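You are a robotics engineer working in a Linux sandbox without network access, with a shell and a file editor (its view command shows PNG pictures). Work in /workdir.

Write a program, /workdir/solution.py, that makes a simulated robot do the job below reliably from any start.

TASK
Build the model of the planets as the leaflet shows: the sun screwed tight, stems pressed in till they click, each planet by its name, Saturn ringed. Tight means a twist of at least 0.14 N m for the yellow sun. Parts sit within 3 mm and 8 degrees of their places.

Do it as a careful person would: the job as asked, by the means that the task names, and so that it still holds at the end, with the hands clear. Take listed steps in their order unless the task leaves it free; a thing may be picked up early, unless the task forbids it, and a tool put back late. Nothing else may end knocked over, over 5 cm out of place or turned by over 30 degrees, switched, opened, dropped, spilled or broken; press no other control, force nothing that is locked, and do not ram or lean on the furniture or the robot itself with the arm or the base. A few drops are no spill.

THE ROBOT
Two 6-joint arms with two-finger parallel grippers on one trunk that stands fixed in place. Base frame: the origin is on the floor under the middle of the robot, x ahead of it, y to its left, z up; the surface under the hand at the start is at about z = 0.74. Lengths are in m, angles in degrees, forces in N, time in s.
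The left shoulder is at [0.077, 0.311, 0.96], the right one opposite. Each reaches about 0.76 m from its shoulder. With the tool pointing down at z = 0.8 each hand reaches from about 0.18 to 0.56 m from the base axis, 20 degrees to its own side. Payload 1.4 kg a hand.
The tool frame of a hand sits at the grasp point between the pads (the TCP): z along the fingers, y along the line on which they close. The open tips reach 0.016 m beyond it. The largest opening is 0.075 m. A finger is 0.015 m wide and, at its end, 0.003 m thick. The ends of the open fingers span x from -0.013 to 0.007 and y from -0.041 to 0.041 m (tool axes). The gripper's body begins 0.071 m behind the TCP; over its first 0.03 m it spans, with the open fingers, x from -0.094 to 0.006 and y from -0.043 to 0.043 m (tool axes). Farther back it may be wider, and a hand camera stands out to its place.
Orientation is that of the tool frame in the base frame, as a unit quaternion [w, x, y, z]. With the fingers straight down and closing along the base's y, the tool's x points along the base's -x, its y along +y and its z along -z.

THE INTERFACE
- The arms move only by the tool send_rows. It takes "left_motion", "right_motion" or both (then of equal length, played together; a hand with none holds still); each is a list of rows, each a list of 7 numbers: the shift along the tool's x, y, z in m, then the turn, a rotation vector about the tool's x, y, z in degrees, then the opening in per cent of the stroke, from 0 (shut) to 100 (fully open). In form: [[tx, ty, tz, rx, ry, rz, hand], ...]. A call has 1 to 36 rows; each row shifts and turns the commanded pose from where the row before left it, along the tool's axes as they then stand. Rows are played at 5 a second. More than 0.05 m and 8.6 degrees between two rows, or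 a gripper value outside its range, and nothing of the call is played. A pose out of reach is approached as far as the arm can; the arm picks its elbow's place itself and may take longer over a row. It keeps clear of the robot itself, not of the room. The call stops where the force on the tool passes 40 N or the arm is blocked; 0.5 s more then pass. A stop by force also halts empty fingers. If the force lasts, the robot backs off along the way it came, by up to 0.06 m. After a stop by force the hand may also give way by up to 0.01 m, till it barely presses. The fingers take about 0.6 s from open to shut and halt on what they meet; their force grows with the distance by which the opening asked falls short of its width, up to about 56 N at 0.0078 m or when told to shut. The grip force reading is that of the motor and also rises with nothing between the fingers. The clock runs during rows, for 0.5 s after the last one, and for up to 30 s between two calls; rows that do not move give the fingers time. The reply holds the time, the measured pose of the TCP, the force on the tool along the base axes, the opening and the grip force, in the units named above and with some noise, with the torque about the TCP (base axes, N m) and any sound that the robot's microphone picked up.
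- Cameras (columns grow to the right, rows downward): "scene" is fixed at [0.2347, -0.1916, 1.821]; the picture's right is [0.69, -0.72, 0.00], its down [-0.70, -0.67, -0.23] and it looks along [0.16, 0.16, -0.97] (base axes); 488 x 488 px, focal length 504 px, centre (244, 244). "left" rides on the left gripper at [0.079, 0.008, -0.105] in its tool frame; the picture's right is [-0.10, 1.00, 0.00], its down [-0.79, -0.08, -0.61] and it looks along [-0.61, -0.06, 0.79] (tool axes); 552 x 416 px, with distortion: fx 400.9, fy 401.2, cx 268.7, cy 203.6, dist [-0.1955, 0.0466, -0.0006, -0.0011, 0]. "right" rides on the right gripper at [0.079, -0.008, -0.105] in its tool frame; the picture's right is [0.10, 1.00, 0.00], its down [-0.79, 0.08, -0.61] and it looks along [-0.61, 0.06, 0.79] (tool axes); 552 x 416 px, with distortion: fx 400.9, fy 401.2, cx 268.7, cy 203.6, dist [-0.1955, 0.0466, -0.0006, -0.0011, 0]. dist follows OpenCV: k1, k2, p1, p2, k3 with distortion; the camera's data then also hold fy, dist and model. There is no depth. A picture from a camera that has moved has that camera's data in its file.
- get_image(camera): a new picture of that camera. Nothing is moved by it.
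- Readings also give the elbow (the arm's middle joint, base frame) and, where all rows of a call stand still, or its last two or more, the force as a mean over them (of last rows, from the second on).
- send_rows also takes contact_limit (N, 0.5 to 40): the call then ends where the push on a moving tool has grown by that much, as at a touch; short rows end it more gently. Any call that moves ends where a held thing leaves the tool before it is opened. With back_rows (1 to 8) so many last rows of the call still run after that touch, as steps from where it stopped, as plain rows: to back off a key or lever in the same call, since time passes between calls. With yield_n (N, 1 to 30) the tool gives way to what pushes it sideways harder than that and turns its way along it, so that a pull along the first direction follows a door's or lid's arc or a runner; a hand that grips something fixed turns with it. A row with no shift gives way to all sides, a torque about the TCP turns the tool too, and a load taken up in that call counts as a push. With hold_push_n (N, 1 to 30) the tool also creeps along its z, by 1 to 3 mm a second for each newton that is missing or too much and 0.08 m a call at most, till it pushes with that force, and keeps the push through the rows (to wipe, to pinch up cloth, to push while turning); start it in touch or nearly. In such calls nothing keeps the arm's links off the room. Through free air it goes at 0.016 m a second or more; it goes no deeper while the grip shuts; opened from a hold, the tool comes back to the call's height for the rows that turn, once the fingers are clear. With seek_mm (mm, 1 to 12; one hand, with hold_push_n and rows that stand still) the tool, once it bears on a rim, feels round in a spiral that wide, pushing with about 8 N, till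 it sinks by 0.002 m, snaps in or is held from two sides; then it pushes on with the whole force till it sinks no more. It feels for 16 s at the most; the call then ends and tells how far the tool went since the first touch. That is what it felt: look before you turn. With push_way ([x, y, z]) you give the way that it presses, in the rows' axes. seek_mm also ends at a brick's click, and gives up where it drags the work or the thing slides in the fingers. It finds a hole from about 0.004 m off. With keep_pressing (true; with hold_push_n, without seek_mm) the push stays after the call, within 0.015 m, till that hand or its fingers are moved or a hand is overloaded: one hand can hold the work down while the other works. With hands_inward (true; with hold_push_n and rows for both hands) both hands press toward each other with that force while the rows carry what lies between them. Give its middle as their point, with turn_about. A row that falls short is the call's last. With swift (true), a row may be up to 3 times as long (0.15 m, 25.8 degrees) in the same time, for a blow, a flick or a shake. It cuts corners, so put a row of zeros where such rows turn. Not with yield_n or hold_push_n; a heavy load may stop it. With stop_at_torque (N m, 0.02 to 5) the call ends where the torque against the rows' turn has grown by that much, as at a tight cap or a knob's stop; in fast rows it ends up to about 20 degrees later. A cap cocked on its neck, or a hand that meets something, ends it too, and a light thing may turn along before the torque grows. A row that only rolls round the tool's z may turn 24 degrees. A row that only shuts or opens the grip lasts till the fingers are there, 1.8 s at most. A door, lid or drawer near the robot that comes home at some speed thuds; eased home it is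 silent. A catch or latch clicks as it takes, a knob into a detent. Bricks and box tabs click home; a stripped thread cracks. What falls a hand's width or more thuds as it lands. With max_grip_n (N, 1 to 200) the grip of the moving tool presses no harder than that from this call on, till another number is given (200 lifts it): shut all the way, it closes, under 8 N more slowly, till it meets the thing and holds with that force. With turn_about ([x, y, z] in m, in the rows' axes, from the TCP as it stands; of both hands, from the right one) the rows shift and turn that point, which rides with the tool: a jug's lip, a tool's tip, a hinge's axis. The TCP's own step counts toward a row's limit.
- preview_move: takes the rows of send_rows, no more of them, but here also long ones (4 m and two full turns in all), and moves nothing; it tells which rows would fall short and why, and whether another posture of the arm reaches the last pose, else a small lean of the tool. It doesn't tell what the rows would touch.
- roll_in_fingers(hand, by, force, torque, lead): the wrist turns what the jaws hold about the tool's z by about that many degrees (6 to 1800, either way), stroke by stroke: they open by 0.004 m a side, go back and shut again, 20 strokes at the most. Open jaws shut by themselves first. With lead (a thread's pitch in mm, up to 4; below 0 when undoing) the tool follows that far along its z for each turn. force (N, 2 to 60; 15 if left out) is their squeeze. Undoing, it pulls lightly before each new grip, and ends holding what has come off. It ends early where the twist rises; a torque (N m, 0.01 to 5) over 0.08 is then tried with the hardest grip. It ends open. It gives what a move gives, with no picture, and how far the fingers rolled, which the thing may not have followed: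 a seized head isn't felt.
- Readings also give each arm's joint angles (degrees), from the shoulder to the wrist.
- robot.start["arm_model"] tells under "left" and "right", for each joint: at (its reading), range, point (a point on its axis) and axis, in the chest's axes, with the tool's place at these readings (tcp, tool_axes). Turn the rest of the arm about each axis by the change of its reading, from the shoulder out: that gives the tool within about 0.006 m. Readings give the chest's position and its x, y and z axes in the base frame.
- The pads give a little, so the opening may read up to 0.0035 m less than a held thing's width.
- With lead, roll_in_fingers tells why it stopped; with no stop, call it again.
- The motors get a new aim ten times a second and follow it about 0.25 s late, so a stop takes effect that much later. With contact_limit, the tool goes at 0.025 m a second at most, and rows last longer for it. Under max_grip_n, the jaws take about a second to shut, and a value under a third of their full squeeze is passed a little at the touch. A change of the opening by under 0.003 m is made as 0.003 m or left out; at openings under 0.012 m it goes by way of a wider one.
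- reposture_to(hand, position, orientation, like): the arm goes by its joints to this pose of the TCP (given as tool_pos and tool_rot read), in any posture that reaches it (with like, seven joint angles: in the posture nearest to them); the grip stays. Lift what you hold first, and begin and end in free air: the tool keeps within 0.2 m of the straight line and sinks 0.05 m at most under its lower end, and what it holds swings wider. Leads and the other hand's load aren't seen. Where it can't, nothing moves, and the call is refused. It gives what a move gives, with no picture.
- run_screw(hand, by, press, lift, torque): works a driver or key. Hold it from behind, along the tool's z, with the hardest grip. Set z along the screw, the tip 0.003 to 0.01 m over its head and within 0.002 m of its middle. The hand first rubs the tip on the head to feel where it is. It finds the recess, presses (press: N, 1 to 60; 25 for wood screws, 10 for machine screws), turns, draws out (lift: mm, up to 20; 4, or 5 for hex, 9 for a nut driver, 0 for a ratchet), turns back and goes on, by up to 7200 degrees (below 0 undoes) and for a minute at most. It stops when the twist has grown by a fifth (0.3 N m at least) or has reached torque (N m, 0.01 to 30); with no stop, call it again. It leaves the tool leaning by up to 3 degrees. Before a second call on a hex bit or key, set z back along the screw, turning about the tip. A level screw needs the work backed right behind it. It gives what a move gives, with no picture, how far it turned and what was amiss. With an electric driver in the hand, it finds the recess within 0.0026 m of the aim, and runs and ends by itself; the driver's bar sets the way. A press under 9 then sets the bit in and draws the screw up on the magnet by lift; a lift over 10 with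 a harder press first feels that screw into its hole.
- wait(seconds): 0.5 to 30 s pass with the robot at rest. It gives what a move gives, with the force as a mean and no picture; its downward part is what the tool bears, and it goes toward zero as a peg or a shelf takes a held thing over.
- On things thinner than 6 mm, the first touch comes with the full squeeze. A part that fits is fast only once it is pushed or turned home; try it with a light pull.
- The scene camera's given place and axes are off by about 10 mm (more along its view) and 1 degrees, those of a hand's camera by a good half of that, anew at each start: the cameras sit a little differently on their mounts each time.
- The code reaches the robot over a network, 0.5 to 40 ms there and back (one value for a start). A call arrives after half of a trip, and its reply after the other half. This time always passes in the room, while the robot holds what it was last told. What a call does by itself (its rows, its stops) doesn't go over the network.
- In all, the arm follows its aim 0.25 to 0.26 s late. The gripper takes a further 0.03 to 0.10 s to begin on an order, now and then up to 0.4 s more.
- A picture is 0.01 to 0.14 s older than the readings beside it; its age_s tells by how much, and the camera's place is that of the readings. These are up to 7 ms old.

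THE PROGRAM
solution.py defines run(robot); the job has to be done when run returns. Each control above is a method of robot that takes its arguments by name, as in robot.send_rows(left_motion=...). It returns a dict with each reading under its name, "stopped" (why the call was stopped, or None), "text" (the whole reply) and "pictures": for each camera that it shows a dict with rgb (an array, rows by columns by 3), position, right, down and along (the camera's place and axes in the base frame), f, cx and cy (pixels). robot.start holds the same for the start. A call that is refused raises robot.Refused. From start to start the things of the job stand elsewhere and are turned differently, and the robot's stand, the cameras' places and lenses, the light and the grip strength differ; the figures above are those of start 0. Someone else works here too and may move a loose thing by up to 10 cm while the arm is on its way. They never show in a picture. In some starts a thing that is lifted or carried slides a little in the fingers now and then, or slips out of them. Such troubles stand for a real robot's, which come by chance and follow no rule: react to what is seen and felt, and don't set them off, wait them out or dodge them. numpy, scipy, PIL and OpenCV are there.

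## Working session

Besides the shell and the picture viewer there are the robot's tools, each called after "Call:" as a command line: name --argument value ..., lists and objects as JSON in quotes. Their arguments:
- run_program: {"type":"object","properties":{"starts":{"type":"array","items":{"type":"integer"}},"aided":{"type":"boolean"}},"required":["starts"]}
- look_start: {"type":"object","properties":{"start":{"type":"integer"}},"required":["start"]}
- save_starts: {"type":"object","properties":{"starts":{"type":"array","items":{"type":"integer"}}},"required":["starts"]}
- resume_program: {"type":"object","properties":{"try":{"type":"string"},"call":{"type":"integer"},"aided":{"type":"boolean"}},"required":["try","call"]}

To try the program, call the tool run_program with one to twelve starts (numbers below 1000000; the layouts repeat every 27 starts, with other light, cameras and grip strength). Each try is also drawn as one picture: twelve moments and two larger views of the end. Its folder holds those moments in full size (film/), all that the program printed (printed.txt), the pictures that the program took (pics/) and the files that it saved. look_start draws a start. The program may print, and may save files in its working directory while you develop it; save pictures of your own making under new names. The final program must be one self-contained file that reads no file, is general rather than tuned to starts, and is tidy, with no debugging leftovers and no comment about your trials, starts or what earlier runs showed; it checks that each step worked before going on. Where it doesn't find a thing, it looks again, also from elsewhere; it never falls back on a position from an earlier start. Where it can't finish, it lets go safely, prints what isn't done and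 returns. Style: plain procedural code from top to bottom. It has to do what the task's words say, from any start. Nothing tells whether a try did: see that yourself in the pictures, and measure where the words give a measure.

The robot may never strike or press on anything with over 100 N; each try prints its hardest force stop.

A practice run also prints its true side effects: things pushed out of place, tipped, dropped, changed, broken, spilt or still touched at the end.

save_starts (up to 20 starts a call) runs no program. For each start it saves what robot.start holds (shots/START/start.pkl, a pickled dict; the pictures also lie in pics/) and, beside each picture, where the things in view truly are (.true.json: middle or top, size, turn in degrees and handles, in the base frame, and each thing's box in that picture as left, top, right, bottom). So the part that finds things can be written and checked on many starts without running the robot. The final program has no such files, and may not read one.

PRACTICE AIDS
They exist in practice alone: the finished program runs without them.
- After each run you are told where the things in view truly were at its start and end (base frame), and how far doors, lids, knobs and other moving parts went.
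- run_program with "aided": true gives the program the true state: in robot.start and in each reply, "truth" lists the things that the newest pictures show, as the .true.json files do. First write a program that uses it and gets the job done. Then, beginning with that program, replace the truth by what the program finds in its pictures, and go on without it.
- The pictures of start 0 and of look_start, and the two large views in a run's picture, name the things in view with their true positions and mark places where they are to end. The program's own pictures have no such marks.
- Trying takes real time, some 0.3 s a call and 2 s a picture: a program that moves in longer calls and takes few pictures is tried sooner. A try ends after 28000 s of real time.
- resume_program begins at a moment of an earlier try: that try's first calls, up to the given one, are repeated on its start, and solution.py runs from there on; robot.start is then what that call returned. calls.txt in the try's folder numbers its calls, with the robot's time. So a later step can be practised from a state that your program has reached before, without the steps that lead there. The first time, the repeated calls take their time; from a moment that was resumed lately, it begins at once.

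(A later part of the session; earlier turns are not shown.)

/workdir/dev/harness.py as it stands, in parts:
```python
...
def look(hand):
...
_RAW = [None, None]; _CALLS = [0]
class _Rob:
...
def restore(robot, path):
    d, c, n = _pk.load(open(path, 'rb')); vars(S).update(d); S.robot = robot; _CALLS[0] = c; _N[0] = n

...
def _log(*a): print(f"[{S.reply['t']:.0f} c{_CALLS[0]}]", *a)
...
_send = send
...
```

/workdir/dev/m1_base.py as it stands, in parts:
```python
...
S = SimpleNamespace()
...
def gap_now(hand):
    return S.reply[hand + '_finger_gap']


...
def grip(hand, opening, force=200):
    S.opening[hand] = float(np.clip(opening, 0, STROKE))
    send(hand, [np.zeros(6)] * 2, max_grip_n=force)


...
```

```bash
cd /workdir/dev; cat m5_grip.py m6_drag.py m7_build.py m8_begin.py
```

```text
# ------------------------------------------------------------ choosing a pose

PAD_MIDDLE = -0.003
HULL = np.vstack([BODY, CAMERA])


def room_maps(*without):
    """The relief, widened by three margins."""
    heights = relief(without)
    return [cv2.dilate(heights, disc(margin)) for margin in (0.002, 0.008, 0.016)]


def height_over(heights, points):
    return (points[:, 2] - heights[cells_of(points)]).min()


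def clearances(tool, gaps, maps):
    """How far the hand could sink from this pose, with narrow margins and with wide ones."""
    tips, hull = place(tool, np.vstack([finger for gap in gaps for finger in fingers(gap)])), place(tool, HULL)
    return [min(height_over(maps[wide], tips), height_over(maps[wide + 1], hull) - 0.003) for wide in (0, 1)]


def best_pose(hand, tools, gaps, maps, target, liked_tilt=14):
    """The cost and the pose of the best of these tool poses that is in reach and touches nothing."""
    options = []
    for tool in tools:
        room = min(joint_room(hand, tool), joint_room(hand, shifted(tool, 0.03 * UP)))
        if room < -8:
            continue
        narrow, wide = clearances(tool, gaps, maps)
        sight = np.linspace(place(tool, [0.079, 0, -0.105]), target, 40)[:-6]
        if narrow > 0:
            roll = wrap(heading_of(tool) - radial(hand, tool[:3, 3]))
            options.append((0.15 * abs(roll) + 12 * (wide < 0) + 12 * (height_over(maps[1], sight) < 0)
                            + 0.4 * abs(tilt_of(tool) - liked_tilt) + 0.5 * max(25 - room, 0), tool))
    for cost, tool in sorted(options, key=lambda option: option[0]):
        if reachable(hand, tool, 4) and reachable(hand, shifted(tool, 0.03 * UP), 2):
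            return cost, tool
    return np.inf, None


def close_views(hand, point, headings):
    """Views of a point along each of these headings that is in reach, from as near as there is room."""
    maps = room_maps()
    for heading in headings:
        for distance in (0.16, 0.2, 0.25):
            tools = [viewpoint(point, heading, tilt, distance) for tilt in range(0, 41, 10)]
            tools = [tool for tool in tools if clearances(tool, [STROKE], maps)[1] > 0.008]
            tool = best_pose(hand, tools, [STROKE], maps, point, liked_tilt=0)[1]
            if tool is not None:
                travel(hand, tool)
                yield look(hand)
                break


def all_round(hand, point, tilt, held):
    return [tool_pose(point, radial(hand, point) + roll, tilt, held) for roll in range(-110, 111, 10)]


def grip_of(part, tilt):
    """The height on the part at which the fingers take it, and that point in the tool frame."""
    if part.kind in STEM_BODY:
        return STEM_BODY[part.kind] - 0.009, np.array([PAD_MIDDLE, 0, 0.009])
    sink = 0.0055 if part.kind == 'ring' else min(-part.shape.bottom - 0.003, 0.012)
    beyond_middle = (sink - 0.008 * np.sin(np.radians(abs(tilt)))) / np.cos(np.radians(tilt))
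    return 0.0, np.array([PAD_MIDDLE, 0, 0.016 - np.clip(beyond_middle, 0.003, 0.010)])


def gaps_for(part):
    """The fingers' gap when they hold this part, and when they pass it."""
    return 2 * part.shape.radius, min(2 * part.shape.radius + 0.014, STROKE)


def plan_transfer(part, seat, without=()):
    """The hand and the pose with which to take an upright part so that it can be set on `seat`."""
    take_maps, set_maps = room_maps(part), room_maps(part, *without)
    for hand in sorted(HANDS, key=lambda hand: norm((part.frame[:3, 3] - shoulder(hand))[:2])):
        plans = []
        for tilt in range(0, 46, 5):
            height, held = grip_of(part, tilt)
            here, there = place(part.frame, height * UP), seat + height * UP
            cost, tool = best_pose(hand, all_round(hand, here, tilt, held), gaps_for(part), take_maps, here)
            if tool is not None:
                cost += best_pose(hand, all_round(hand, there, tilt, held), gaps_for(part), set_maps, seat)[0]
                plans.append((cost, tool))
        cost, tool = min(plans, key=lambda plan: plan[0], default=(np.inf, None))
        if cost < np.inf:
            return hand, tool
    raise Failed(f'no hand can bring the {part.kind} part to its place')


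# --------------------------------------------------------- taking and holding

def carry(hand):
    """Move the held part's pose along with the tool."""
    part, tool = S.held[hand], tool_now(hand)
    way = tool @ inverse(part.carrier)
    turn = np.kron(np.eye(2), way[:3, :3])
    part.frame, part.doubt, part.carrier = way @ part.frame, turn @ part.doubt @ turn.T, tool
    return part


def play_in_fingers(hand, turn, shift):
    """The covariance of a slip: turns about the tool's axes and shifts along them."""
    axes = np.kron(np.eye(2), tool_now(hand)[:3, :3])
    return axes @ spread_of(turn, shift) @ axes.T


def check_hold(hand):
    part = carry(hand)
    if gap_now(hand) < 2 * part.shape.radius - 0.009:
        raise Slipped(f'the {part.kind} part slipped out of the fingers')
    return part


def watch(hand):
    """A new view, from which the held part's pose in the fingers is brought up to date."""
    view, part = look(hand), check_hold(hand)
    slip = play_in_fingers(hand, (0.01, 0.1, 0.01), (0.001, 0.0003, 0.001)) + spread_of(0, (0, 0, 0.004))
    fit, slid = [refit(view, part, part.doubt + play) for play in (play_in_fingers(hand, 0.001, 0.0001), slip)]
    if fit is None or slid is not None and slid.quality > fit.quality + 0.12:
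        fit = slid
    if fit is not None:
        part.frame, part.doubt = fit.frame, fit.doubt
    return view


def relax(hand):
    """Take back the push that the command has built up."""
    follow(hand, [reading(hand)], 0.01, rest=1)


def come_to(hand, part, tool, opening, heights):
    """Bring the open fingers down to `tool`, which is kept in its place on the part as
    views on the way show it. False if they don't show it."""
    offset, seen = tool[:3, 3] - middle_of(part), 0
    S.opening[hand] = opening
    travel(hand, shifted(tool, heights[0] * UP))
    for height in heights[1:] + (0,):
        seen += track(look(hand), part)
        if not seen:
            return False
        tool = pose(tool[:3, :3], middle_of(part) + offset)
        if not move(hand, shifted(tool, height * UP), 0.008):
            return False
        settle(hand, shifted(tool, height * UP), 0.0004 if height == 0 else 0.002)
    return True


def close_on(hand, part, force, width=None):
    """Shut the fingers on the part; False if they don't meet it."""
    grip(hand, 0, force)
    send(hand, [np.zeros(6)] * 2)
    if abs(gap_now(hand) + 0.001 - (width or 2 * part.shape.radius)) > 0.004:
        return False
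    part.state, part.carrier, S.held[hand] = 'held', tool_now(hand), part
    across = part.carrier[:3, 1]
    part.frame = shifted(part.frame, across * (across @ (part.carrier[:3, 3] - middle_of(part))))
    part.doubt = part.doubt + play_in_fingers(hand, 0.01, (0.0003, 0.0005, 0.0003))
    return True


def let_go(hand):
    """Open the fingers just clear of the part."""
    part = carry(hand)
    part.state, part.seen_from, S.held[hand] = 'loose', None, None
    part.doubt = part.doubt + spread_of(0.02, 0.001)
    grip(hand, gap_now(hand) + 0.015)
    return part


def rise(hand, height):
    """Go straight up, as far as the reach allows."""
    tool = tool_now(hand)
    while height > 0.01 and not reachable(hand, shifted(tool, height * UP), 0.5):
        height -= 0.005
    return move(hand, shifted(tool, height * UP), 0.008)


# -------------------------------------------------------------------- fitting

def tool_over(hand, point, heading=None):
    """The tool pose that holds its part upright at this point."""
    part, tool = carry(hand), tool_now(hand)
    tool = axis_pose(point, UP) @ inverse(axis_pose(part.frame[:3, 3], part.frame[:3, 2])) @ tool
    if heading is not None:
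        tool = turned(tool, np.radians(heading - heading_of(tool)) * UP, point)
    return tool


def locate(view, target):
    """Bring the pose of the thing that is to take the held part up to date from this view."""
    seen = target.state == 'placed' and see_board(view)
    if seen:
        pin(target, target.spot)
    return track(view, target) or seen


def bring(hand, target, seat_height):
    """Carry the held part to a place well over its seat on `target`; returns the hand's heading."""
    part, seat = check_hold(hand), target.frame[:3, 3] + seat_height * UP
    tools = [tool_over(hand, seat, radial(hand, seat) + roll) for roll in range(-110, 111, 10)]
    tool = best_pose(hand, tools, gaps_for(part), room_maps(target), seat + part.shape.bottom * UP)[1]
    if tool is None:
        raise Failed(f'the {part.kind} part cannot be brought to its place')
    hang = tool[2, 3] - seat[2] - part.shape.bottom
    travel(hand, shifted(tool, 0.045 * UP), max(TRAVEL_HEIGHT, relief().max() + hang + 0.03))
    return heading_of(tool)


def foot_of(part):
    return place(part.frame, part.shape.bottom * UP)


def miss_of(hand, target, height):
    """The way from the held part's foot to the point at this height over the target."""
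    return target.frame[:3, 3] + height * UP - foot_of(carry(hand))


def at_ease(hand):
    """The command under which the tool stays where it is and presses on nothing."""
    return shifted(S.ease, reading(hand)[:3, 3])


def sight(hand, target):
    """Measure the held part and its target in a new view."""
    if not locate(watch(hand), target):
        raise Failed(f'the place for the {S.held[hand].kind} part is not in sight')


def hover(hand, target, rim):
    """Bring the held part down, upright, till its foot is close over the rim of its seat."""
    for height in (0.022, 0.011):
        sight(hand, target)
        tool = tool_over(hand, target.frame[:3, 3] + (rim + height - S.held[hand].shape.bottom) * UP)
        follow(hand, [read_pose(hand, tool) @ inverse(reading(hand)) @ S.command[hand]], 0.005, rest=1)


def steer(hand, target, rim, offset=0):
    """Lower the foot to the rim in short steps, each of which centres it better, and note
    by how much the command leads the tool in free air."""
    leads, close = [], 0
    for step in range(24):
        if step % 3 == 0:
            sight(hand, target)
        miss = miss_of(hand, target, rim) + offset
        close += miss[2] > -0.0025
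        if not close or not leads:
            leads.append(S.command[hand][:3, 3] - reading(hand)[:3, 3])
        if miss[2] > -0.0003 or close > 5:
            break
        wide = norm(miss[:2]) > 0.0007 - 0.3 * miss[2]
        nudge(hand, np.r_[np.clip(0.6 * miss[:2], -0.003, 0.003), 0 if wide else -0.002])
    S.ease = pose(S.command[hand][:3, :3], np.mean(leads, 0))


def push(hand, base, force, sway=0.0):
    """From the command `base`, press the held part down with this force, and with
    a sideways force that circles and grows to `sway`."""
    foot = base[:3, 3] + foot_of(carry(hand)) - tool_now(hand)[:3, 3]
    steps = np.arange(34 if sway else 1)
    sideways = np.interp(steps, [0, 1, 29, 33], [0, 0.3 * sway, sway, 0])[:, None] * level(36 * steps)
    return follow(hand, [pushing(hand, base, side - force * UP, foot) for side in sideways],
                  0.014 if sway else 0.006, rest=1)


def has_sunk(hand, target, rim, depth):
    sight(hand, target)
    miss = miss_of(hand, target, rim)
    return miss[2] > depth and norm(miss[:2]) < 0.002


def insert(hand, target, rim, depth):
    """Bring the held part's foot to this depth under the rim of its seat, trying round the seat if need be."""
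    S.heard = ''
    hover(hand, target, rim)
    for offset in np.vstack([np.zeros((2, 3)), 0.0015 * level(np.arange(0, 360, 90)),
                             0.003 * level(np.arange(45, 400, 60))]):
        steer(hand, target, rim, offset)
        base = at_ease(hand)
        if norm((miss_of(hand, target, rim) + offset)[:2]) < 0.002:
            for force, sway in ((4, 0), (5, 3)):
                push(hand, base, force, sway)
                if has_sunk(hand, target, rim, depth):
                    return
        follow(hand, [at_ease(hand), shifted(base, 0.011 * UP)], 0.005, rest=1)
    raise Failed(f'the {S.held[hand].kind} part did not go into its place')


def press_home(hand):
    """Press the held part down, harder and harder, till it clicks; False if it doesn't."""
    for force in (4, 5):
        push(hand, at_ease(hand), force)
    base = at_ease(hand)
    for force in range(8, 33, 3):
        if clicked() or not push(hand, base, force):
            break
    follow(hand, [base], 0.006, rest=1)
    return clicked()


def clicked():
    return 'snap' in S.heard or 'click' in S.heard


# ------------------------------------------------- drawing the board into reach

TRAIL = 0.24


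def board_points(posts, yaws, points):
    """Where these points of the board lie for each place of its post and each yaw."""
    along, across = level(yaws)[..., None, :2], level(yaws + 90)[..., None, :2]
    return posts[..., None, :] + (points[:, :1] - POST[0]) * along + points[:, 1:2] * across


def awkwardness(posts, yaws):
    """How badly the holes and the post lie for the two hands."""
    spots = board_points(posts, yaws, np.array(list(HOLES.values()) + [POST[:2]]))
    left, right = [norm(spots - shoulder(hand)[:2]) for hand in HANDS]
    excess = np.concatenate([left[..., :-1] - 0.50, right[..., :-1] - 0.51, 3 * (left[..., -1:] - 0.45),
                             2 * (0.24 - spots[..., 0]), 0.24 - left, 0.24 - right], -1)
    return 100 * norm(np.maximum(excess, 0))


def plan_drag():
    """The next stroke of the best two-legged way for the post, behind which the board
    trails; None where no way is worth it."""
    heights = ground()
    for part in S.parts:
        if part.state != 'placed':
            heights[cells_of(place(part.frame, part.shape.skin))] = CLUTTER_TOP
    free = np.float32(ndimage.distance_transform_edt(heights < TABLE + 0.002) * CELL)
    sides = np.linspace(-1, 1, 25)
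    edge = BOARD_HALF * np.vstack([np.c_[sides, side + 0 * sides] for side in (-1, 1)]
                                  + [np.c_[side + 0 * sides, sides][::2] for side in (-1, 1)])
    post, yaw = place(S.board, POST)[:2], bearing(S.board[:3, 0])
    start_room = free[cells_of(board_points(post, np.array(yaw), edge))].min()
    random, mean, spread = np.random.default_rng(0), np.zeros((2, 2)), 0.12
    for _ in range(4):
        legs = mean + spread * random.normal(size=(1500, 2, 2))
        legs[0] = mean
        posts, yaws, cost = np.tile(post, (len(legs), 1)), np.full(len(legs), yaw), 8 * norm(legs).sum(1)
        for step in np.repeat(np.moveaxis(legs, 1, 0) / 12, 12, 0):
            yaws = yaws - np.degrees((step * level(yaws + 90)[:, :2]).sum(1) / TRAIL)
            posts = posts + step
            room = free[cells_of(board_points(posts, yaws, edge))].min(1)
            cost += 60 * np.maximum(min(start_room + 0.005, 0.02) - room, 0) + 20 * (room < min(start_room, 0.004))
        cost += awkwardness(posts, yaws)
        mean, spread = legs[cost.argmin()], spread / 2.5
    if cost.min() > awkwardness(post, np.array(yaw)) - 2:
        return None
    stroke = mean[0] if norm(mean[0]) > 0.025 else mean.sum(0)
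    return np.r_[stroke * min(1, 0.09 / norm(stroke)), 0]


def drag_post(stroke):
    """Take the post and move it by this stroke."""
    post, held = S.placed['post'], np.array([PAD_MIDDLE, 0, 0.011])
    point, maps = place(post.frame, 0.019 * UP), room_maps(post)
    plans = []
    for hand in HANDS:
        for tilt in range(0, 56, 5):
            tools = [tool for tool in all_round(hand, point, tilt, held)[7:-7]
                     if joint_room(hand, shifted(tool, 1.2 * stroke)) > 5
                     and clearances(shifted(tool, stroke), [0.014], maps)[0] > 0]
            cost, tool = best_pose(hand, tools, (0.014, 0.04), maps, point)
            plans.append((cost + 8 * (hand != S.hand), hand, tool))
    _, hand, tool = min(plans, key=lambda plan: plan[0])
    if tool is None:
        raise Failed('the board lies out of reach')
    use(hand)
    S.hand = hand
    if come_to(hand, post, tool, 0.04, (0.04, 0.015)):
        grip(hand, 0, 25)
        goal = tool_now(hand)[:3, 3] + stroke
        nudge(hand, stroke, 0.008)
        for _ in range(2):
            nudge(hand, np.clip(goal - tool_now(hand)[:3, 3], -0.025, 0.025), 0.008)
        relax(hand)
        moved = (tool_now(hand)[:3, 3] - goal + stroke) * [1, 1, 0]
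        turn = -(moved @ S.board[:3, 1]) / TRAIL
        set_board(shifted(turned(S.board, turn * UP, point), moved))
        grip(hand, 0.04)
    rise(hand, 0.04)
    S.opening[hand] = STROKE
    chart(find_board(hand))


def bring_board_near():
    for _ in range(8):
        stroke = plan_drag()
        if stroke is None:
            return
        drag_post(stroke)


# ------------------------------------------------------------------- building

def forget(part):
    S.parts = [other for other in S.parts if other is not part]
    S.last_seen[part.kind] = middle_of(part)


def next_part(kind):
    """A part of this kind that is yet to be built in."""
    parts = [part for state in ('racked', 'loose') for part in S.parts if (part.kind, part.state) == (kind, state)]
    return parts[0] if parts else search(kind, S.last_seen[kind])


def fetch(kind, target, seat_height):
    """Take a part of this kind and carry it to a place over its seat on `target`; returns the hand."""
    for _ in range(4):
        part = next_part(kind)
        hand, tool = plan_transfer(part, target.frame[:3, 3] + seat_height * UP, [target])
        use(hand)
        if come_to(hand, part, tool, gaps_for(part)[1], (0.05, 0.02)) and close_on(hand, part, 200):
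            rise(hand, 0.04)
            watch(hand)
            bring(hand, target, seat_height)
            return hand
        grip(hand, gaps_for(part)[1])
        rise(hand, 0.03)
        forget(part)
    raise Failed(f'the {kind} part could not be taken')


def stands_at(hand, part, spot):
    """Whether a new view shows this part at this spot of the board."""
    view = look(hand)
    see_board(view)
    probe = new_part(part.kind, axis_pose(place(S.board, spot), UP), 0.03, 0.0015, 'placed')
    seen = track(view, probe)
    _log('stands', part.kind, seen, _mm(place(inverse(S.board), probe.frame[:3, 3]) - spot), lean_of(probe.frame))
    return seen and norm(probe.frame[:3, 3] - place(S.board, spot)) < 0.003 and lean_of(probe.frame) < 6


def leave(hand, spot):
    """Let go of the held part at this spot of the board, lift the hand and check that the part stays."""
    part = pin(let_go(hand), spot)
    rise(hand, 0.035)
    stands_at(hand, part, spot)
    return part


def set_stem(name, kind):
    target = pin(new_part('hole', np.eye(4)), hole(name))
    hand = fetch(kind, target, 0)
    insert(hand, target, 0, 0.003)
    if not press_home(hand):
        raise Failed(f'the stem for {name} did not click')
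    S.placed[name] = leave(hand, hole(name))


def set_planet(name):
    stem = S.placed[name]
    seat = STEM_BODY[stem.kind] - SHAPES[name].bottom
    hand = fetch(name, stem, seat)
    insert(hand, stem, stem.shape.top, 0.003)
    press_home(hand)
    return leave(hand, stem.spot + seat * UP)


# -------------------------------------------------------------------- the job

def begin(robot):
    S.robot, S.reply, S.heard = robot, robot.start, ''
    S.command = {hand: reading(hand) for hand in HANDS}
    S.opening = {hand: STROKE for hand in HANDS}
    S.held = {hand: None for hand in HANDS}
    S.errors = {hand: np.zeros(len(ERROR_SPREAD)) for hand in HANDS}
    S.mount, S.cast = {}, {}
    for hand in HANDS:
        picture = robot.start['pictures'][hand]
        u, _, v = np.linalg.svd(np.array([picture['right'], picture['down'], picture['along']]).T)
        S.mount[hand] = inverse(reading(hand)) @ pose(u @ v, picture['position'])
    S.views, S.sightings, S.fingertips, S.epoch = [], [], {}, 0
    S.board, S.tray = flat_pose(0.46, 0.07, 0), None
    S.parts, S.placed = [], {}
    S.bare, S.low = np.zeros(GRID.shape[:2], bool), np.zeros(GRID.shape[:2], bool)
    S.clear_height, S.hand = 0.865, 'left'


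def take_stock():
    """Calibrate the hands, find the board and the parts, and map the table."""
    views = {}
    for hand in ('right', 'left'):
        calibrate(hand)
        views[hand] = list(survey(hand))
        S.views += views[hand]
        if hand == 'right':
            park(hand)
    S.placed['post'] = pin(new_part('post', np.eye(4)), POST)
    S.parts.append(S.placed['post'])
    close = find_tray(views['left'])
    for kind in ['sun', 'ring']:
        adopt(close, kind) or adopt(views['left'], kind)
    for kind in ROWS:
        for _ in range(4 - sum(part.kind == kind for part in S.parts)):
            adopt(close + views['left'], kind)
    for kind in HOLES:
        adopt(views['right'], kind)
    for view in S.views + close:
        chart(view)
    S.views.clear()
```

```bash
cd /workdir/dev; cat m6_lying.py; echo ------; cat harness.py xlib.py xlog.py; echo -----; cat x6.py x10.py x12.py x2.py x4.py x5.py; cat build.sh
```

```text
# --------------------------------------------------------------- a lying stem

def tip_hold(tilt):
    """The point of the tool that holds the axis of a lying stem, with the fingertips just off the floor."""
    return np.array([PAD_MIDDLE + 0.00012 * tilt, 0, 0.0108 + 0.00007 * abs(tilt)])


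def slant_pick(hand, point, heading, maps):
    """The pose that takes a lying stem at this point of its axis, leaning toward its foot; or None."""
    tools = [tool_pose(point, heading, tilt, tip_hold(tilt)) for tilt in (30, 25, 20, 15)]
    return best_pose(hand, tools, (0.012, 0.026), maps, point, liked_tilt=30)[1]


def clear_spot(hand, near):
    """A place on the bare table where a stem, laid across the arm's way, can be taken from both ends."""
    maps = room_maps()
    free = ndimage.distance_transform_edt(maps[0] < TABLE + 0.002) * CELL
    spots = [shoulder(hand) * [1, 1, 0] + reach * level(angle) + (TABLE + 0.006) * UP
             for reach in np.arange(0.22, 0.43, 0.02) for angle in range(-70, 71, 5)]
    spots.sort(key=lambda spot: 0.1 * norm(spot - near) - min(free[cells_of(spot)], 0.08))
    for spot in spots:
        if free[cells_of(spot)] > 0.04 and all(
                slant_pick(hand, spot, radial(hand, spot) + side, maps) is not None for side in (-90, 90)):
            return spot
    raise Failed('there is no clear place on the table')


def put_down(hand, roll=0):
    """Set what the hand holds gently on a clear place of the table."""
    part, tool = carry(hand), tool_now(hand)
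    middle, spot = middle_of(part), clear_spot(hand, tool[:3, 3])
    lowest = min(place(part.frame, part.shape.skin)[:, 2].min(), place(tool, FINGER)[:, 2].min())
    tool = turned(tool, np.radians(radial(hand, spot) + roll - heading_of(tool)) * UP, middle)
    tool = shifted(tool, np.r_[(spot - middle)[:2], TABLE + 0.0005 - lowest])
    travel(hand, shifted(tool, 0.015 * UP))
    move(hand, tool, 0.004)
    settle(hand, tool, 0.0015, 3)
    let_go(hand)
    rise(hand, 0.03)


def lying_grips(hand, stem):
    """The poses and widths with which to take a stem where it lies, the best first: across its body,
    or by a rim across a pin, end to end, or with the fingertips over the rim."""
    middle, maps, plans = middle_of(stem), room_maps(stem), []
    half, length = STEM_BODY[stem.kind] / 2, stem.shape.top - stem.shape.bottom
    ways = [(0, 0.012, shift, 0) for shift in (0, -0.006, 0.006, -0.012, 0.012)]
    ways += [(90, length, shift, 0) for shift in (0, 0.003, 0.005, -0.005, -0.008) if length < STROKE - 0.01]
    ways += [(0, 0.0055, shift, 0) for shift in (half + 0.011, -half - 0.018)]
    ways += [(0, 0.012, 0, lift) for lift in (0.003, 0.0055)]
    for rank, (turn, width, shift, lift) in enumerate(ways):
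        headings = bearing(stem.frame[:3, 2]) + turn + np.array([0, 180])
        tools = [tool_pose(middle + shift * level(heading) + lift * UP, heading, tilt, tip_hold(tilt))
                 for heading in headings for tilt in range(-10, 31, 10) if abs(tilt * shift) < 0.13]
        cost, tool = best_pose(hand, tools, (width, width + 0.01), maps, middle, liked_tilt=0)
        if tool is not None:
            plans.append((cost + 5 * rank, tool, width))
    return [plan[1:] for plan in sorted(plans, key=lambda plan: plan[0])]


def lay_out(hand, stem):
    """Move a lying stem to a clear place, across the arm's way."""
    grips = lying_grips(hand, stem)
    if not grips:
        raise Failed('the loose stem cannot be taken where it lies')
    tool, width = grips[S.setbacks % min(len(grips), 3)]
    if not (come_to(hand, stem, tool, width + 0.01, (0.05, 0.02)) and close_on(hand, stem, 20, width)):
        raise Failed('the loose stem was missed')
    rise(hand, 0.03)
    roll = wrap(heading_of(tool) - radial(hand, tool[:3, 3]))
    put_down(hand, 0 if width > 0.012 else np.copysign(90, roll))
    forget(stem)
    return search(stem.kind, middle_of(stem))


def examine(hand, stem):
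    """Measure a lying stem from its sides. True if its pins, of which the foot is the longer, can be told apart."""
    middle, axis = middle_of(stem), stem.frame[:3, 2]
    guesses = [new_part(stem.kind, axis_pose(middle - STEM_BODY[stem.kind] / 2 * way, way), 0.05, 0.003)
               for way in (axis, -axis)]
    S.opening[hand] = STROKE
    views = list(close_views(hand, middle, bearing(axis) + np.array([60, 90, 120, -120, -90, -60])))
    forget(stem)
    worths = [sum(track(view, guess) * guess.quality for view in views) for guess in guesses]
    _log('worths', worths)
    if max(worths) == 0:
        raise Failed('the loose stem is not where it was')
    vars(stem).update(vars(guesses[np.argmax(worths)]))
    S.parts.append(stem)
    return min(worths) < 0.9 * max(worths) and floor_at(middle) == TABLE


def swing_of(hand):
    """The angle by which the held stem's foot points ahead of the fingers."""
    down = -carry(hand).frame[:3, 2] @ tool_now(hand)[:3, :3]
    return np.degrees(np.arctan2(-down[0], down[2]))


def pinch_of(stem):
    """The point of a stem's axis about which it is turned in the fingers."""
    return place(stem.frame, (STEM_BODY[stem.kind] - 0.013) * UP)


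def upending_path(hand, wall, heading):
    """Tool poses that stand the held stem up about its foot, which meets a wall at this point."""
    stem, swing = carry(hand), swing_of(hand)
    held, length = place(inverse(tool_now(hand)), pinch_of(stem)), norm(pinch_of(stem) - foot_of(stem))
    first = np.clip(swing, 0, 40)
    return [tool_pose(wall + rot(np.radians(lean) * level(heading - 90)) @ (length * UP) - back * level(heading),
                      heading, tilt, held)
            for lean, tilt, back in np.linspace((first, first - swing, 0), (0, 20, 0.003), 17)]


def find_wall(hand):
    """The point on a side of the board or the tray, and the heading, with the most room for standing the held stem up."""
    maps, plans = room_maps(), []
    walls = (flattened(S.board), BOARD_HALF, BOARD_TOP), (S.tray, TRAY_HALF, TRAY_RIM)
    for (frame, half, top), side, share in product(walls, range(4), np.linspace(-1, 1, 11)):
        spot = half[side % 2] * level(90 * side) + share * (half[1 - side % 2] - 0.02) * level(90 * side + 90)
        wall, heading = np.r_[place(frame, spot)[:2], top - 0.008], bearing(frame[:3, 0]) + 90 * side + 180
        if maps[1][cells_of(wall - 0.025 * level(heading))] < TABLE + 0.002:
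            costs = [best_pose(hand, [tool], [0.012], maps, wall)[0]
                     for tool in upending_path(hand, wall, heading)[::8]]
            plans.append((max(costs) + 15 * (top == TRAY_RIM), wall, heading))
    cost, wall, heading = min(plans, key=lambda plan: plan[0], default=(np.inf, None, None))
    if cost == np.inf:
        raise Failed('there is no room to stand the loose stem up')
    return wall, heading


def measure_swing(hand):
    """Find in a new view how far the held stem has turned in the fingers."""
    view, stem, fits = look(hand), check_hold(hand), []
    frame, pinch, swing = stem.frame, pinch_of(stem), swing_of(hand)
    for guess in np.arange(-48, 105, 8):
        stem.frame = turned(frame, np.radians(swing - guess) * view.tool[:3, 1], pinch)
        fits.append(refit(view, stem, play_in_fingers(hand, (0.01, 0.06, 0.01), (0.002, 0.0003, 0.002))))
    stem.frame = frame
    fit = max(filter(None, fits), key=lambda fit: fit.quality, default=None)
    if fit is None:
        raise Failed('the stem is not seen in the fingers')
    stem.frame, stem.doubt = fit.frame, fit.doubt


def trace(hand, path, lag):
    """Follow these poses one by one, with a command that makes up for the tool's lag but doesn't
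    press downward. Returns that lag."""
    for tool in path:
        goal = read_pose(hand, tool)
        follow(hand, [shifted(goal, lag)], 0.006)
        _log('  trace', _mm(tool_now(hand)[:3, 3] - tool[:3, 3]), _mm(lag), round(tilt_of(tool_now(hand))), S.reply[hand + '_gripper_force'], gap_now(hand))
        lag = np.clip(lag + 0.5 * (goal[:3, 3] - reading(hand)[:3, 3]), (-0.012, -0.012, -0.002), 0.012)
    return lag


def upend(hand):
    """Turn the held stem in a light grip, its foot against a wall, till it can be held upright."""
    wall, heading = find_wall(hand)
    ahead = level(heading)
    for attempt in range(2):
        path = upending_path(hand, wall + attempt * (0.002 * ahead - 0.001 * UP), heading)
        travel(hand, shifted(path[0], 0.025 * UP - 0.02 * ahead))
        lag = trace(hand, [shifted(path[0], max(back - 0.008, 0) * UP - back * ahead)
                           for back in np.linspace(0.02, 0, 9)], np.zeros(3))
        grip(hand, 0, 1)
        trace(hand, path, lag)
        look(hand)
        grip(hand, 0, 200)
        move(hand, shifted(path[-1], 0.004 * UP - 0.012 * ahead), 0.005)
        rise(hand, 0.04)
        checkpoint('pivoted')
        measure_swing(hand)
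        _log('swing', swing_of(hand), _mm(middle_of(carry(hand))), lean_of(carry(hand).frame), [(t['centre'], t['tilt']) for t in (_RAW[1] or []) if 'short' in t['name']])
        if -38 < swing_of(hand) < -9:
            return
        if not -9 <= swing_of(hand) < 75:
            break
    raise Failed('the loose stem could not be stood up')


def take_lying(stem):
    """Take a lying stem and turn it upright in the fingers; returns the hand."""
    hand = min(HANDS, key=lambda hand: norm((middle_of(stem) - shoulder(hand))[:2]))
    use(hand)
    for _ in range(3):
        if examine(hand, stem):
            tool = slant_pick(hand, pinch_of(stem), bearing(-stem.frame[:3, 2]), room_maps(stem))
            if tool is not None:
                if not (come_to(hand, stem, tool, 0.026, (0.05, 0.02)) and close_on(hand, stem, 200)):
                    break
                rise(hand, 0.04)
                upend(hand)
                return hand
        stem = lay_out(hand, stem)
    raise Failed('the loose stem could not be taken')


------
import pickle as _pk, time as _tm
np.set_printoptions(precision=4, suppress=True, linewidth=200)
_look = look
_N = [0]
def look(hand):
    import sys
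    v = _look(hand); _N[0] += 1; v.n = _N[0]
    f = sys._getframe(1); who = []
    while f and len(who) < 3 and f.f_code.co_name != 'run': who.append(f.f_code.co_name); f = f.f_back
    v.who = '<'.join(who)
    d = {k: x for k, x in vars(v).items() if k not in ('rgb', 'bright', 'blue', 'root', 'grain', 'tints')}
    d['rgb8'] = _RAW[0]; d['board'] = S.board; d['t'] = S.reply['t']; d['truth'] = _RAW[1]; d['call'] = _CALLS[0]
    d['extra'] = {k: getattr(S, k) for k in ('parts', 'held', 'placed', 'tray', 'cast', 'errors', 'mount') if hasattr(S, k)}
    _pk.dump(d, open(f'v{v.n:03d}.pkl', 'wb'))
    return v
_RAW = [None, None]; _CALLS = [0]
class _Rob:
    def __init__(s, r): s.r = r; s.start = r.start; s.Refused = r.Refused
    def __getattr__(s, k):
        f = getattr(s.r, k)
        def g(**a):
            o = f(**a); _CALLS[0] += 1
            if k == 'get_image': _RAW[0] = o['pictures'][a['camera']]['rgb']
            _RAW[1] = o.get('truth', _RAW[1])
            return o
        return g
def checkpoint(name):
    d = {k: x for k, x in vars(S).items() if k not in ('robot',)}
    d['views'] = []; d['sightings'] = []; d['fingertips'] = {}; d['reply'] = {k: x for k, x in S.reply.items() if k != 'pictures'}; d['heard'] = ''
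    _pk.dump((d, _CALLS[0], _N[0]), open(f'ck_{name}.pkl', 'wb')); print('checkpoint', name, 'call', _CALLS[0], 't', S.reply['t'])
def restore(robot, path):
    d, c, n = _pk.load(open(path, 'rb')); vars(S).update(d); S.robot = robot; _CALLS[0] = c; _N[0] = n

def _mm(v): return str((np.asarray(v) * 1e3).round(1)).replace('  ', ' ')
def _log(*a): print(f"[{S.reply['t']:.0f} c{_CALLS[0]}]", *a)
_track = track
def track(view, part):
    import sys
    f0 = part.frame; r = _track(view, part)
    if sys._getframe(1).f_code.co_name not in ('spot', 'racked_stems', 'hole_is_empty'):
        d = view.tool[:3, :3].T @ (part.frame[:3, 3] - f0[:3, 3])
        _log(f"v{view.n} {part.kind}/{part.state} {'ok' if r else 'FAIL'} q{part.quality:.2f} s{part.in_sight:.2f} at{_mm(part.frame[:3, 3])} d{_mm(d)} lean{lean_of(part.frame):.1f} intool{_mm(place(inverse(view.tool), part.frame[:3, 3]))}")
    return r
_send = send
def send(hand, rows, **o):
    r = _send(hand, rows, **o)
    if not r or set(o) - {'contact_limit'} or 'ound' in S.reply['text'][-300:]:
        R = S.reply; t = R['text']
        _log(hand[0], {k: v for k, v in o.items() if k != 'push_way'}, 'stop:', R['stopped'], 'F', R[hand + '_ft_force'], 'gap', R[hand + '_finger_gap'], 'tool', _mm(tool_now(hand)[:3, 3]), f"tilt{tilt_of(tool_now(hand)):.1f}", 'cmd-read', _mm(S.command[hand][:3, 3] - reading(hand)[:3, 3]), [k + ':' + str(v) for k, v in R.items() if k not in ('text', 'pictures', 't', 'stopped', 'truth') and not k.startswith(('left', 'right', 'chest'))])
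    return r
_travel = travel
def travel(hand, tool, *a):
    import sys
    _travel(hand, tool, *a)
    if sys._getframe(1).f_code.co_name not in ('views_of', 'park'): _log('travel', hand[0], _mm(tool[:3, 3]), f"head{heading_of(tool):.0f} tilt{tilt_of(tool):.0f} room{joint_room(hand, reading(hand)):.0f}")
def inventory():
    _log('board', _mm(S.board[:3, 3]), round(bearing(S.board[:3, 0]), 1), 'parts', ' '.join(f"{p.kind}{(middle_of(p) * 1e3).round().astype(int)}" for p in S.parts))
_watch = watch
def watch(hand):
    p = carry(hand); f0 = p.frame; Q = []
    global refit
    _r = refit
    def refit(v, q, d):
        f = _r(v, q, d); Q.append(f"{q.quality:.2f}{'' if f else '!'}"); return f
    try: v = _watch(hand)
    finally: refit = _r
    _log(f"v{v.n} {p.kind}/held q{'/'.join(Q)} s{p.in_sight:.2f} d{_mm(v.tool[:3, :3].T @ (p.frame[:3, 3] - f0[:3, 3]))} lean{lean_of(p.frame):.1f} intool{_mm(place(inverse(v.tool), p.frame[:3, 3]))} gap{gap_now(hand)}")
    return v
def fixup():
    S.parts=[p for p in S.parts if not (p.kind in STEM_BODY and p.state=='racked') and p.kind!='post']
    S.placed['post']=pin(new_part('post',np.eye(4)),POST); S.parts.append(S.placed['post'])
    S.tray=flat_pose(.55,.3593,-2.185,RACK_TOP)
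    for k,i in [('long',0),('long',1),('long',2),('long',3),('short',1),('short',2),('short',3)]:
        p=new_part(k,rack_hole(k,i),0.02,0.002,'racked'); p.slot=k,i; S.parts.append(p)
def take1(part,seat,without,force):
    hand,tool=plan_transfer(part,seat,without)
    use(hand)
    ok=come_to(hand,part,tool,gaps_for(part)[1],(0.05,0.02)); _log('come',ok)
    ok=ok and close_on(hand,part,force); _log('close',ok,gap_now(hand))
    rise(hand,0.04); watch(hand)
    return hand
def st(tag,hand,target,h):
    p=carry(hand); R=S.reply; tip=place(p.frame,p.shape.bottom*UP)
    _log(tag,'off',_mm(tip-target.frame[:3,3]-(h+p.shape.bottom)*UP),f'lean{lean_of(p.frame):.1f}','F',R[hand+'_ft_force'],'T',R[hand+'_ft_torque'],'lead',(posture(hand,S.command[hand])[0]-posture(hand,reading(hand))[0]).round(1),R['stopped'] or '',[l for l in R['text'].split('\n') if not l.startswith(('left','right','chest','t:'))])
def servo(hand,target,h,height,n=5,tol=0.0006):
    for k in range(n):
        locate(watch(hand),target); p=carry(hand)
        miss=target.frame[:3,3]+(h+height+p.shape.bottom)*UP-place(p.frame,p.shape.bottom*UP)
        st('servo',hand,target,h)
        if norm(miss[:2])<tol and abs(miss[2])<0.001: return
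        settle(hand,shifted(tool_now(hand),miss),0.0004)
def ramp(hand,target,h,forces,base=None):
    base=S.command[hand] if base is None else base; p=carry(hand); tip=place(p.frame,p.shape.bottom*UP)-tool_now(hand)[:3,3]
    for f in forces:
        follow(hand,[pushing(hand,base,-f*UP,base[:3,3]+tip)],0.003); st(f'push{f}',hand,target,h)
    return base
_nudge=nudge
def nudge(h,shift,*a,**o):
    r=_nudge(h,shift,*a,**o)
    if S.held[h] is not None and hasattr(S,'tgt'): _log('  nudge',_mm(shift),'off',_mm(-miss_of(h,*S.tgt)),'F',S.reply[h+'_ft_force'])
    return r
_insert=insert
def insert(hand,target,rim,depth):
    S.tgt=target,rim; t0=S.reply['t']; _insert(hand,target,rim,depth); _log('IN',S.held[hand].kind,round(S.reply['t']-t0))
_push=push
def push(h,b,f,sway=0):
    r=_push(h,b,f,sway); st(f'push{f}/{sway}',h,S.tgt[0],S.tgt[1]-S.held[h].shape.bottom); return r
_has_sunk=has_sunk
def has_sunk(h,t,r,d):
    x=_has_sunk(h,t,r,d); _log('sunk?',x,_mm(-miss_of(h,t,r))); return x
-----
def sunstate(hand,tag):
    v=look(hand); see_board(v); s=new_part('sun',axis_pose(place(S.board,POST+0.057*UP),UP),0.01,0.003); track(v,s)
    _log(tag,'sun in board',_mm(place(inverse(S.board),s.frame[:3,3])-POST),'board',_mm(S.board[:3,3]),round(bearing(S.board[:3,0]),1),'head',round(heading_of(tool_now(hand))),'tool',_mm(tool_now(hand)[:3,3]-s.frame[:3,3]))
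    return s
def run(robot):
    restore(_Rob(robot),'/workdir/runs/018_start3/ck_end.pkl')
    hand='left'; post=S.placed['post']; c=place(S.board,POST+0.058*UP); r0=radial(hand,c)
    def at(roll): return tool_pose(c,r0+roll,0,[PAD_MIDDLE,0,0.004])
    roll=-90
    for k in range(8):
        follow(hand,[read_pose(hand,at(r)) for r in np.linspace(roll,105,1+int((105-roll)/6.5))],rest=1); settle(hand,at(105),0.001,3)
        s=sunstate(hand,f'stroke{k}'); c=place(S.board,POST+(s.frame[2,3]-S.board[2,3])*UP)
        checkpoint(f's{k}')
        grip(hand,0,6); offs=inverse(reading(hand))@S.command[hand]; bias=S.command[hand][:3,3]-read_pose(hand,at(105))[:3,3]; T=[]
        n=7 if s.frame[2,3]-S.board[2,3]>0.0562 else 21
        for seg in range(n):
            follow(hand,[shifted(read_pose(hand,at(105-210/n*(seg+r))),bias-0.002*UP) for r in np.linspace(0,1,6)[1:]][::1 if n==7 else 2])
            R=S.reply; T.append(f"{R[hand+'_ft_torque'][2]:.2f}/{posture(hand,S.command[hand])[0][5]-posture(hand,reading(hand))[0][5]:.1f}")
            x=[l for l in R['text'].split('\n') if not l.startswith(('left','right','chest','t:'))]
            if x: _log(x)
        _log('T',' '.join(T),'grip',S.reply[hand+'_gripper_force'],gap_now(hand)); roll=-105
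        last=S.reply[hand+'_ft_torque'][2]
        grip(hand,0.072)
        if last>0.17: break
    sunstate(hand,'end'); checkpoint('end')
def run(robot):
    restore(_Rob(robot),'/workdir/runs/023_start3/ck_stemJupiter.pkl')
    for name in ROWS['long']+ROWS['short'][:3]:
        set_planet(name); checkpoint(name)
def run(robot):
    restore(_Rob(robot),'/workdir/runs/027_start3/ck_picked.pkl')
    hand='left'
    upend(hand); checkpoint('up')
    target = pin(new_part('hole', np.eye(4)), hole('Uranus'))
    bring(hand,target,0)
    insert(hand, target, 0, 0.003)
    _log(press_home(hand))
    S.placed['Uranus'] = leave(hand, hole('Uranus')); checkpoint('in')
def fixup():
    S.parts=[p for p in S.parts if not (p.kind in STEM_BODY and p.state=='racked') and p.kind!='post']
    S.placed['post']=pin(new_part('post',np.eye(4)),POST); S.parts.append(S.placed['post'])
    S.tray=flat_pose(.55,.3593,-2.185,RACK_TOP)
    for k,i in [('long',0),('long',1),('long',2),('long',3),('short',1),('short',2),('short',3)]:
        p=new_part(k,rack_hole(k,i),0.02,0.002,'racked'); p.slot=k,i; S.parts.append(p)
def take1(part,seat,without,force):
    hand,tool=plan_transfer(part,seat,without)
    use(hand)
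    ok=come_to(hand,part,tool,gaps_for(part)[1],(0.05,0.02)); _log('come',ok)
    ok=ok and close_on(hand,part,force); _log('close',ok,gap_now(hand))
    watch(hand); rise(hand,0.04); watch(hand)
    return hand
def run(robot):
    restore(_Rob(robot),'/workdir/runs/011_start3/ck_near.pkl'); fixup()
    sun=[p for p in S.parts if p.kind=='sun'][0]; post=S.placed['post']; h=POST_SHOULDER+0.025
    hand=take1(sun,post.frame[:3,3]+h*UP,[post],25)
    heading=bring(hand,post,h)
    _log('line',line_up(hand,post,h,(0.025,0.012),heading)); locate(watch(hand),post)
    checkpoint('sunover')
    for k in range(5):
        nudge(hand,-0.003*UP,0.003); _log('left',_mm(left_to_go(hand,post,h)),S.reply[hand+'_ft_force'],_mm(S.command[hand][:3,3]-reading(hand)[:3,3]))
    locate(watch(hand),post); _log('left',_mm(left_to_go(hand,post,h)))
    checkpoint('sunon')
    print(S.reply['text'])
_come_down=come_down
def run(robot):
    restore(_Rob(robot),'/workdir/runs/012_start3/ck_sunover.pkl')
    S.placed['post'].shape=SHAPES['post']
    hand='left'; post=S.placed['post']; h=POST_SHOULDER+0.025
    for above in (0.008,0.003,0.003,0.003,0.003):
        locate(watch(hand),post); st('seen',hand,post,h)
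        come_down(hand,correction(hand,post,0.041+above))
    locate(watch(hand),post); st('seen',hand,post,h)
    for k in range(3):
        nudge(hand,-0.0015*UP,0.0015); st('down',hand,post,h)
    locate(watch(hand),post); st('seen',hand,post,h)
    ramp(hand,post,h,(1,2,4,6))
    locate(watch(hand),post); st('seen',hand,post,h)
    checkpoint('sunon')
def run(robot):
    restore(_Rob(robot),'/workdir/runs/014_start3/ck_sunon.pkl')
    post=S.placed['post']; t=post.frame[:3,3]+0.04*UP
    for hd,d in ((90,0.24),(95,0.21)):
        tool=viewpoint(t,hd,58,d); tool=shifted(tool,max(0.80-tool[2,3],0)*UP)
        _log(tool[:3,3],reachable('right',tool),joint_room('right',tool))
        if reachable('right',tool):
            travel('right',tool,0.88); v=look('right'); _log(see_board(v),v.n)
#!/bin/bash
# build.sh [experiment.py]: dev build with harness, or the final one without arguments
cd /workdir/dev
if [ -n "$1" ]; then cat m[1-9]*.py harness.py "$1" > ../solution.py; else cat m[1-9]*.py > ../solution.py; fi
python3 -m py_compile ../solution.py && wc -l ../solution.py
```

```bash
cd /workdir/runs; grep -h "grip\b" 019_start3/printed.txt | head -5 | cut -c1-260; grep -h "max_grip" 019_start3/printed.txt | head -4 | cut -c1-220; echo; cat 029_start3/printed.txt | cut -c1-200 | head -60; cat ../dev/x11.py
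```

```text
[494 c346] T 0.08/-2.3 0.10/-2.6 0.04/-2.3 0.09/-2.6 0.09/-2.5 0.08/-2.4 0.05/-2.2 grip 7.6 0.0528
[518 c359] T 0.05/-2.7 0.12/-2.4 0.07/-2.4 0.07/-2.5 0.08/-2.3 0.06/-2.5 0.07/-2.6 grip 6.8 0.0526
[541 c372] T 0.08/-2.6 0.11/-2.5 0.03/-2.7 0.08/-2.3 0.05/-2.8 0.06/-2.6 0.07/-2.9 grip 6.5 0.0522
[564 c385] T 0.10/-2.6 0.11/-2.7 0.10/-2.6 0.07/-2.8 0.11/-2.8 0.09/-2.8 0.07/-2.9 grip 6.6 0.0525
[589 c398] T 0.06/-2.9 0.08/-3.0 0.25/-3.5 0.23/-3.5 0.26/-3.8 0.29/-3.4 0.05/-2.8 grip 5.8 0.0524
[483 c339] l {'max_grip_n': 6} stop: None F [-1.4, 0.0, -0.6] gap 0.0528 tool [311. 130.5 824.2] tilt0.0 cmd-read [3.2 4.9 4.2] []
[495 c347] l {'max_grip_n': 200} stop: None F [1.1, -1.5, 0.8] gap 0.0718 tool [313.2 134.1 823.4] tilt0.7 cmd-read [4.2 6.2 3. ] []
[507 c352] l {'max_grip_n': 6} stop: None F [-0.2, 0.1, 0.5] gap 0.0526 tool [310.6 129.4 823.2] tilt0.2 cmd-read [4. 6.5 3.6] []
[519 c360] l {'max_grip_n': 200} stop: None F [-1.3, 0.9, 0.8] gap 0.0717 tool [313.7 134. 820.8] tilt0.6 cmd-read [4.1 6.8 4. ] []

[1326 c1159] travel l [380.9 300.7 798.6] head-2 tilt-26 room8
[1328 c1160]   trace [3.4 0.2 2.2] [0. 0. 0.] -26 58.4 0.0105
[1328 c1161]   trace [-0.4 0.1 0.1] [-1.7 -0.1 -1. ] -26 57.8 0.0105
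[1329 c1162]   trace [-1.7 0. -0.2] [-1.5 -0.2 -1.1] -26 57.8 0.0105
[1330 c1163]   trace [-0.6 0.8 -0.9] [-0.6 -0.1 -1. ] -26 58.0 0.0105
[1330 c1164]   trace [-0.3 -0.4 -0.4] [-0.3 -0.5 -0.5] -26 58.4 0.0105
[1331 c1165]   trace [-1.6 0.6 2.1] [-0.1 -0.3 -0.3] -26 57.9 0.0105
[1332 c1166]   trace [-2.8 0.5 2. ] [ 0.7 -0.5 -1.3] -27 58.1 0.0105
[1333 c1167]   trace [-3.2 0.9 1.8] [ 2.1 -0.7 -2. ] -27 58.2 0.0105
[1333 c1168]   trace [-0.8 0.4 1.9] [ 3.6 -1.1 -2. ] -27 58.2 0.0105
[1334 c1169] l {'max_grip_n': 1} stop: None F [2.8, -0.3, -0.3] gap 0.0113 tool [400.4 299.2 775.8] tilt-27.3 cmd-read [ 3.9 -0.4 -4.5] []
[1335 c1170]   trace [-0.4 0.8 2.2] [ 4. -1.3 -2. ] -27 5.8 0.0113
[1336 c1171]   trace [-2.2 -0.9 0.7] [ 4.1 -1.7 -2. ] -25 5.8 0.0113
[1338 c1172]   trace [-3.6 -0.8 -1. ] [ 5.1 -1.2 -2. ] -23 5.3 0.0113
[1339 c1173]   trace [-3.9 0.3 -1.8] [ 6.8 -0.8 -1.7] -20 6.1 0.0113
[1341 c1174]   trace [-3.2 -1.1 -1.6] [ 8.6 -0.8 -1.1] -18 6.4 0.0113
[1342 c1175]   trace [-2. -0.7 -1.5] [10.1 -0.2 -0.6] -15 5.7 0.0113
[1343 c1176]   trace [-1.5 -0.3 -1.8] [11.  0.1 -0.1] -12 5.5 0.0113
[1345 c1177]   trace [-1.4 -0.3 -1.6] [11.6 0.3 0.4] -9 4.6 0.0113
[1346 c1178]   trace [-0.3 -0.3 -0.4] [12.  0.5 0.9] -6 5.5 0.0113
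[1347 c1179]   trace [-0.8 -0.3 -0.5] [12.  0.6 0.8] -4 5.7 0.0113
[1348 c1180]   trace [-1.2 0.1 -0.4] [12.  0.8 0.7] -1 5.0 0.0113
[1349 c1181]   trace [-2.3 0. -0.8] [12.  0.8 0.6] 2 5.1 0.0113
[1349 c1182]   trace [-3.8 -0.1 -1.7] [12.  0.9 0.6] 5 4.8 0.0113
[1350 c1183]   trace [-4.8 -1.3 -2. ] [12.  1.  1.1] 7 5.8 0.0113
[1351 c1184]   trace [-6.  0.4 -2.6] [12.  1.8 1.7] 10 5.2 0.0113
[1352 c1185]   trace [-6.7 0.2 -2.8] [12.  1.7 2.5] 12 4.6 0.0113
[1352 c1186]   trace [-7.3 0.2 -3.1] [12.  1.8 3.4] 15 5.5 0.0113
[1353 c1188] l {'max_grip_n': 200} stop: None F [0.1, 0.0, 0.0] gap 0.0105 tool [399.2 300.3 777.5] tilt15.5 cmd-read [19.4 1.5 5.8] []
checkpoint pivoted call 1190 t 1355.9
[1356 c1191] swing 32.40350357929511 [414.6 299.7 815.5] 56.394234122277645 [([0.407, 0.307, 0.811], 49), ([0.317, 0.071, 0.775], 0), ([0.352, 0.033, 0.775], 0)]
[1361 c1193] travel l [382.3 300.6 801.3] head-2 tilt0 room44
[1362 c1194]   trace [3.1 1.3 4.8] [0. 0. 0.] 1 58.4 0.0105
[1362 c1195]   trace [1. 0.5 2. ] [-1.5 -0.7 -2. ] 0 58.0 0.0105
[1363 c1196]   trace [-1.8 0.5 1.4] [-2.1 -1. -2. ] 0 58.0 0.0105
[1364 c1197]   trace [-0.4 -0.1 1.6] [-1.1 -1.2 -2. ] 0 57.8 0.0105
[1364 c1198]   trace [0. 0.8 1.7] [-0.9 -1.2 -2. ] 0 57.8 0.0105
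[1365 c1199]   trace [-1.2 0.2 3.6] [-1. -1.6 -2. ] 0 58.1 0.0105
[1366 c1200]   trace [-2.9 0.6 3.4] [-0.4 -1.7 -2. ] -1 58.3 0.0105
[1366 c1201]   trace [-3.6 0.8 3.7] [ 1. -2. -2.] -1 57.8 0.0105
[1367 c1202]   trace [-0.3 0.2 3.4] [ 2.8 -2.4 -2. ] 0 58.2 0.0105
[1368 c1203] l {'max_grip_n': 1} stop: None F [2.6, -1.2, 0.6] gap 0.0113 tool [402.8 300. 780. ] tilt-0.4 cmd-read [ 2.2 -2.6 -5.8] []
[1369 c1204]   trace [ 0.9 -0.1 3.7] [ 2.9 -2.5 -2. ] 0 6.1 0.0113
[1370 c1205]   trace [ 0.4 -0.4 3.3] [ 2.4 -2.4 -2. ] 1 6.2 0.0113
[1372 c1206]   trace [-0.6 -0.2 2.5] [ 2.2 -2.3 -2. ] 2 5.7 0.0113
[1374 c1207]   trace [-0.5 0.9 1.6] [ 2.5 -2.2 -2. ] 3 6.2 0.0113
[1375 c1208]   trace [ 3.1 -0.5 1.1] [ 2.7 -2.7 -2. ] 5 5.7 0.0113
[1376 c1209]   trace [1.8 0.3 0.5] [ 1.1 -2.5 -2. ] 6 5.7 0.0113
[1378 c1210]   trace [ 0.4 -0.1 0.8] [ 0.3 -2.7 -2. ] 8 5.8 0.0113
[1378 c1211]   trace [ 0.9 -0.7 -0.3] [ 0.1 -2.7 -2. ] 9 5.8 0.0113
[1380 c1212]   trace [-0.2 -0.5 -0.3] [-0.4 -2.4 -1.9] 10 5.5 0.0113
[1380 c1213]   trace [-1.2 -0.8 -0.2] [-0.3 -2.1 -1.7] 11 6.7 0.0113
[1382 c1214]   trace [-1.9 -1.3 -0.7] [ 0.3 -1.7 -1.6] 12 5.8 0.0113
[1383 c1215]   trace [-2.8 -0.1 -1.2] [ 1.2 -1.1 -1.3] 13 5.9 0.0113
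[1386 c1216]   trace [-3.8 -1.3 0.5] [ 2.6 -1. -0.8] 14 5.9 0.0113
[1388 c1217]   trace [-4.2 0.4 -0.6] [ 4.5 -0.4 -1.2] 14 6.4 0.0113
[1389 c1218]   trace [-4.6 -0.2 -1.1] [ 6.7 -0.5 -1.2] 15 5.9 0.0113
[1392 c1219]   trace [-4.8 0.7 -1.8] [ 9. -0.3 -0.9] 16 6.7 0.0113
[1394 c1220]   trace [-5.1 0.4 -2.3] [11.5 -0.6 -0.3] 16 6.0 0.0113
[1394 c1222] l {'max_grip_n': 200} stop: None F [0.7, -1.2, -0.3] gap 0.0105 tool [404.6 299.9 778.3] tilt16.0 cmd-read [16.7 -0.9 1.1] []
def run(robot):
    restore(_Rob(robot),'/workdir/runs/023_start3/ck_stemJupiter.pkl')
    hand='left'; stem=[p for p in S.parts if p.kind=='short' and p.state=='loose'][0]
    S.clear_height=0.88
    for v in survey_views(hand,[(0.26,0.3,0),(0.28,0.44,0)]): chart(v)
    _log(stem.frame)
    global rise
    _rise=rise
    def rise(h,x):
        r=_rise(h,x); look(h); return r
    lay_out(hand,stem); checkpoint('laid')
    m=middle_of(stem); S.opening[hand]=STROKE; S.clear_height=0.77; stem.doubt=spread_of(0.1,0.004)
    for v in views_of(hand,m,[(0,0,0.2),(0,-15,0.16),(0,0,0.15),(0,20,0.15),(30,0,0.15),(-30,0,0.15),(85,0,0.15),(-85,0,0.15)]):
        track(v,stem)
    checkpoint('seen')
```

```bash
cd /workdir/dev; cat > x13.py <<'EOF'
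def run(robot):
    restore(_Rob(robot),'/workdir/runs/027_start3/ck_picked.pkl')
    hand='left'
    def rep(tag):
        F=[]
        for k in range(4):
            _send(hand,[np.zeros(6)]*2); F.append((S.reply[hand+'_gripper_force'],gap_now(hand)))
        _log(tag,F,[(t['centre'], t['tilt']) for t in (_RAW[1] or []) if 'short' in t['name']][:1],[l for l in S.reply['text'].split('\n') if not l.startswith(('left','right','chest','t:'))])
    for o in (0.0105,0.011,0.0113,0.0116,0.0119):
        grip(hand,0,200); rep('shut')
        grip(hand,o,200); rep(o)
        look(hand)
EOF
cat xlib.py xlog.py x13.py > /tmp/x.py; ./build.sh /tmp/x.py
```

```text
2087 ../solution.py
```

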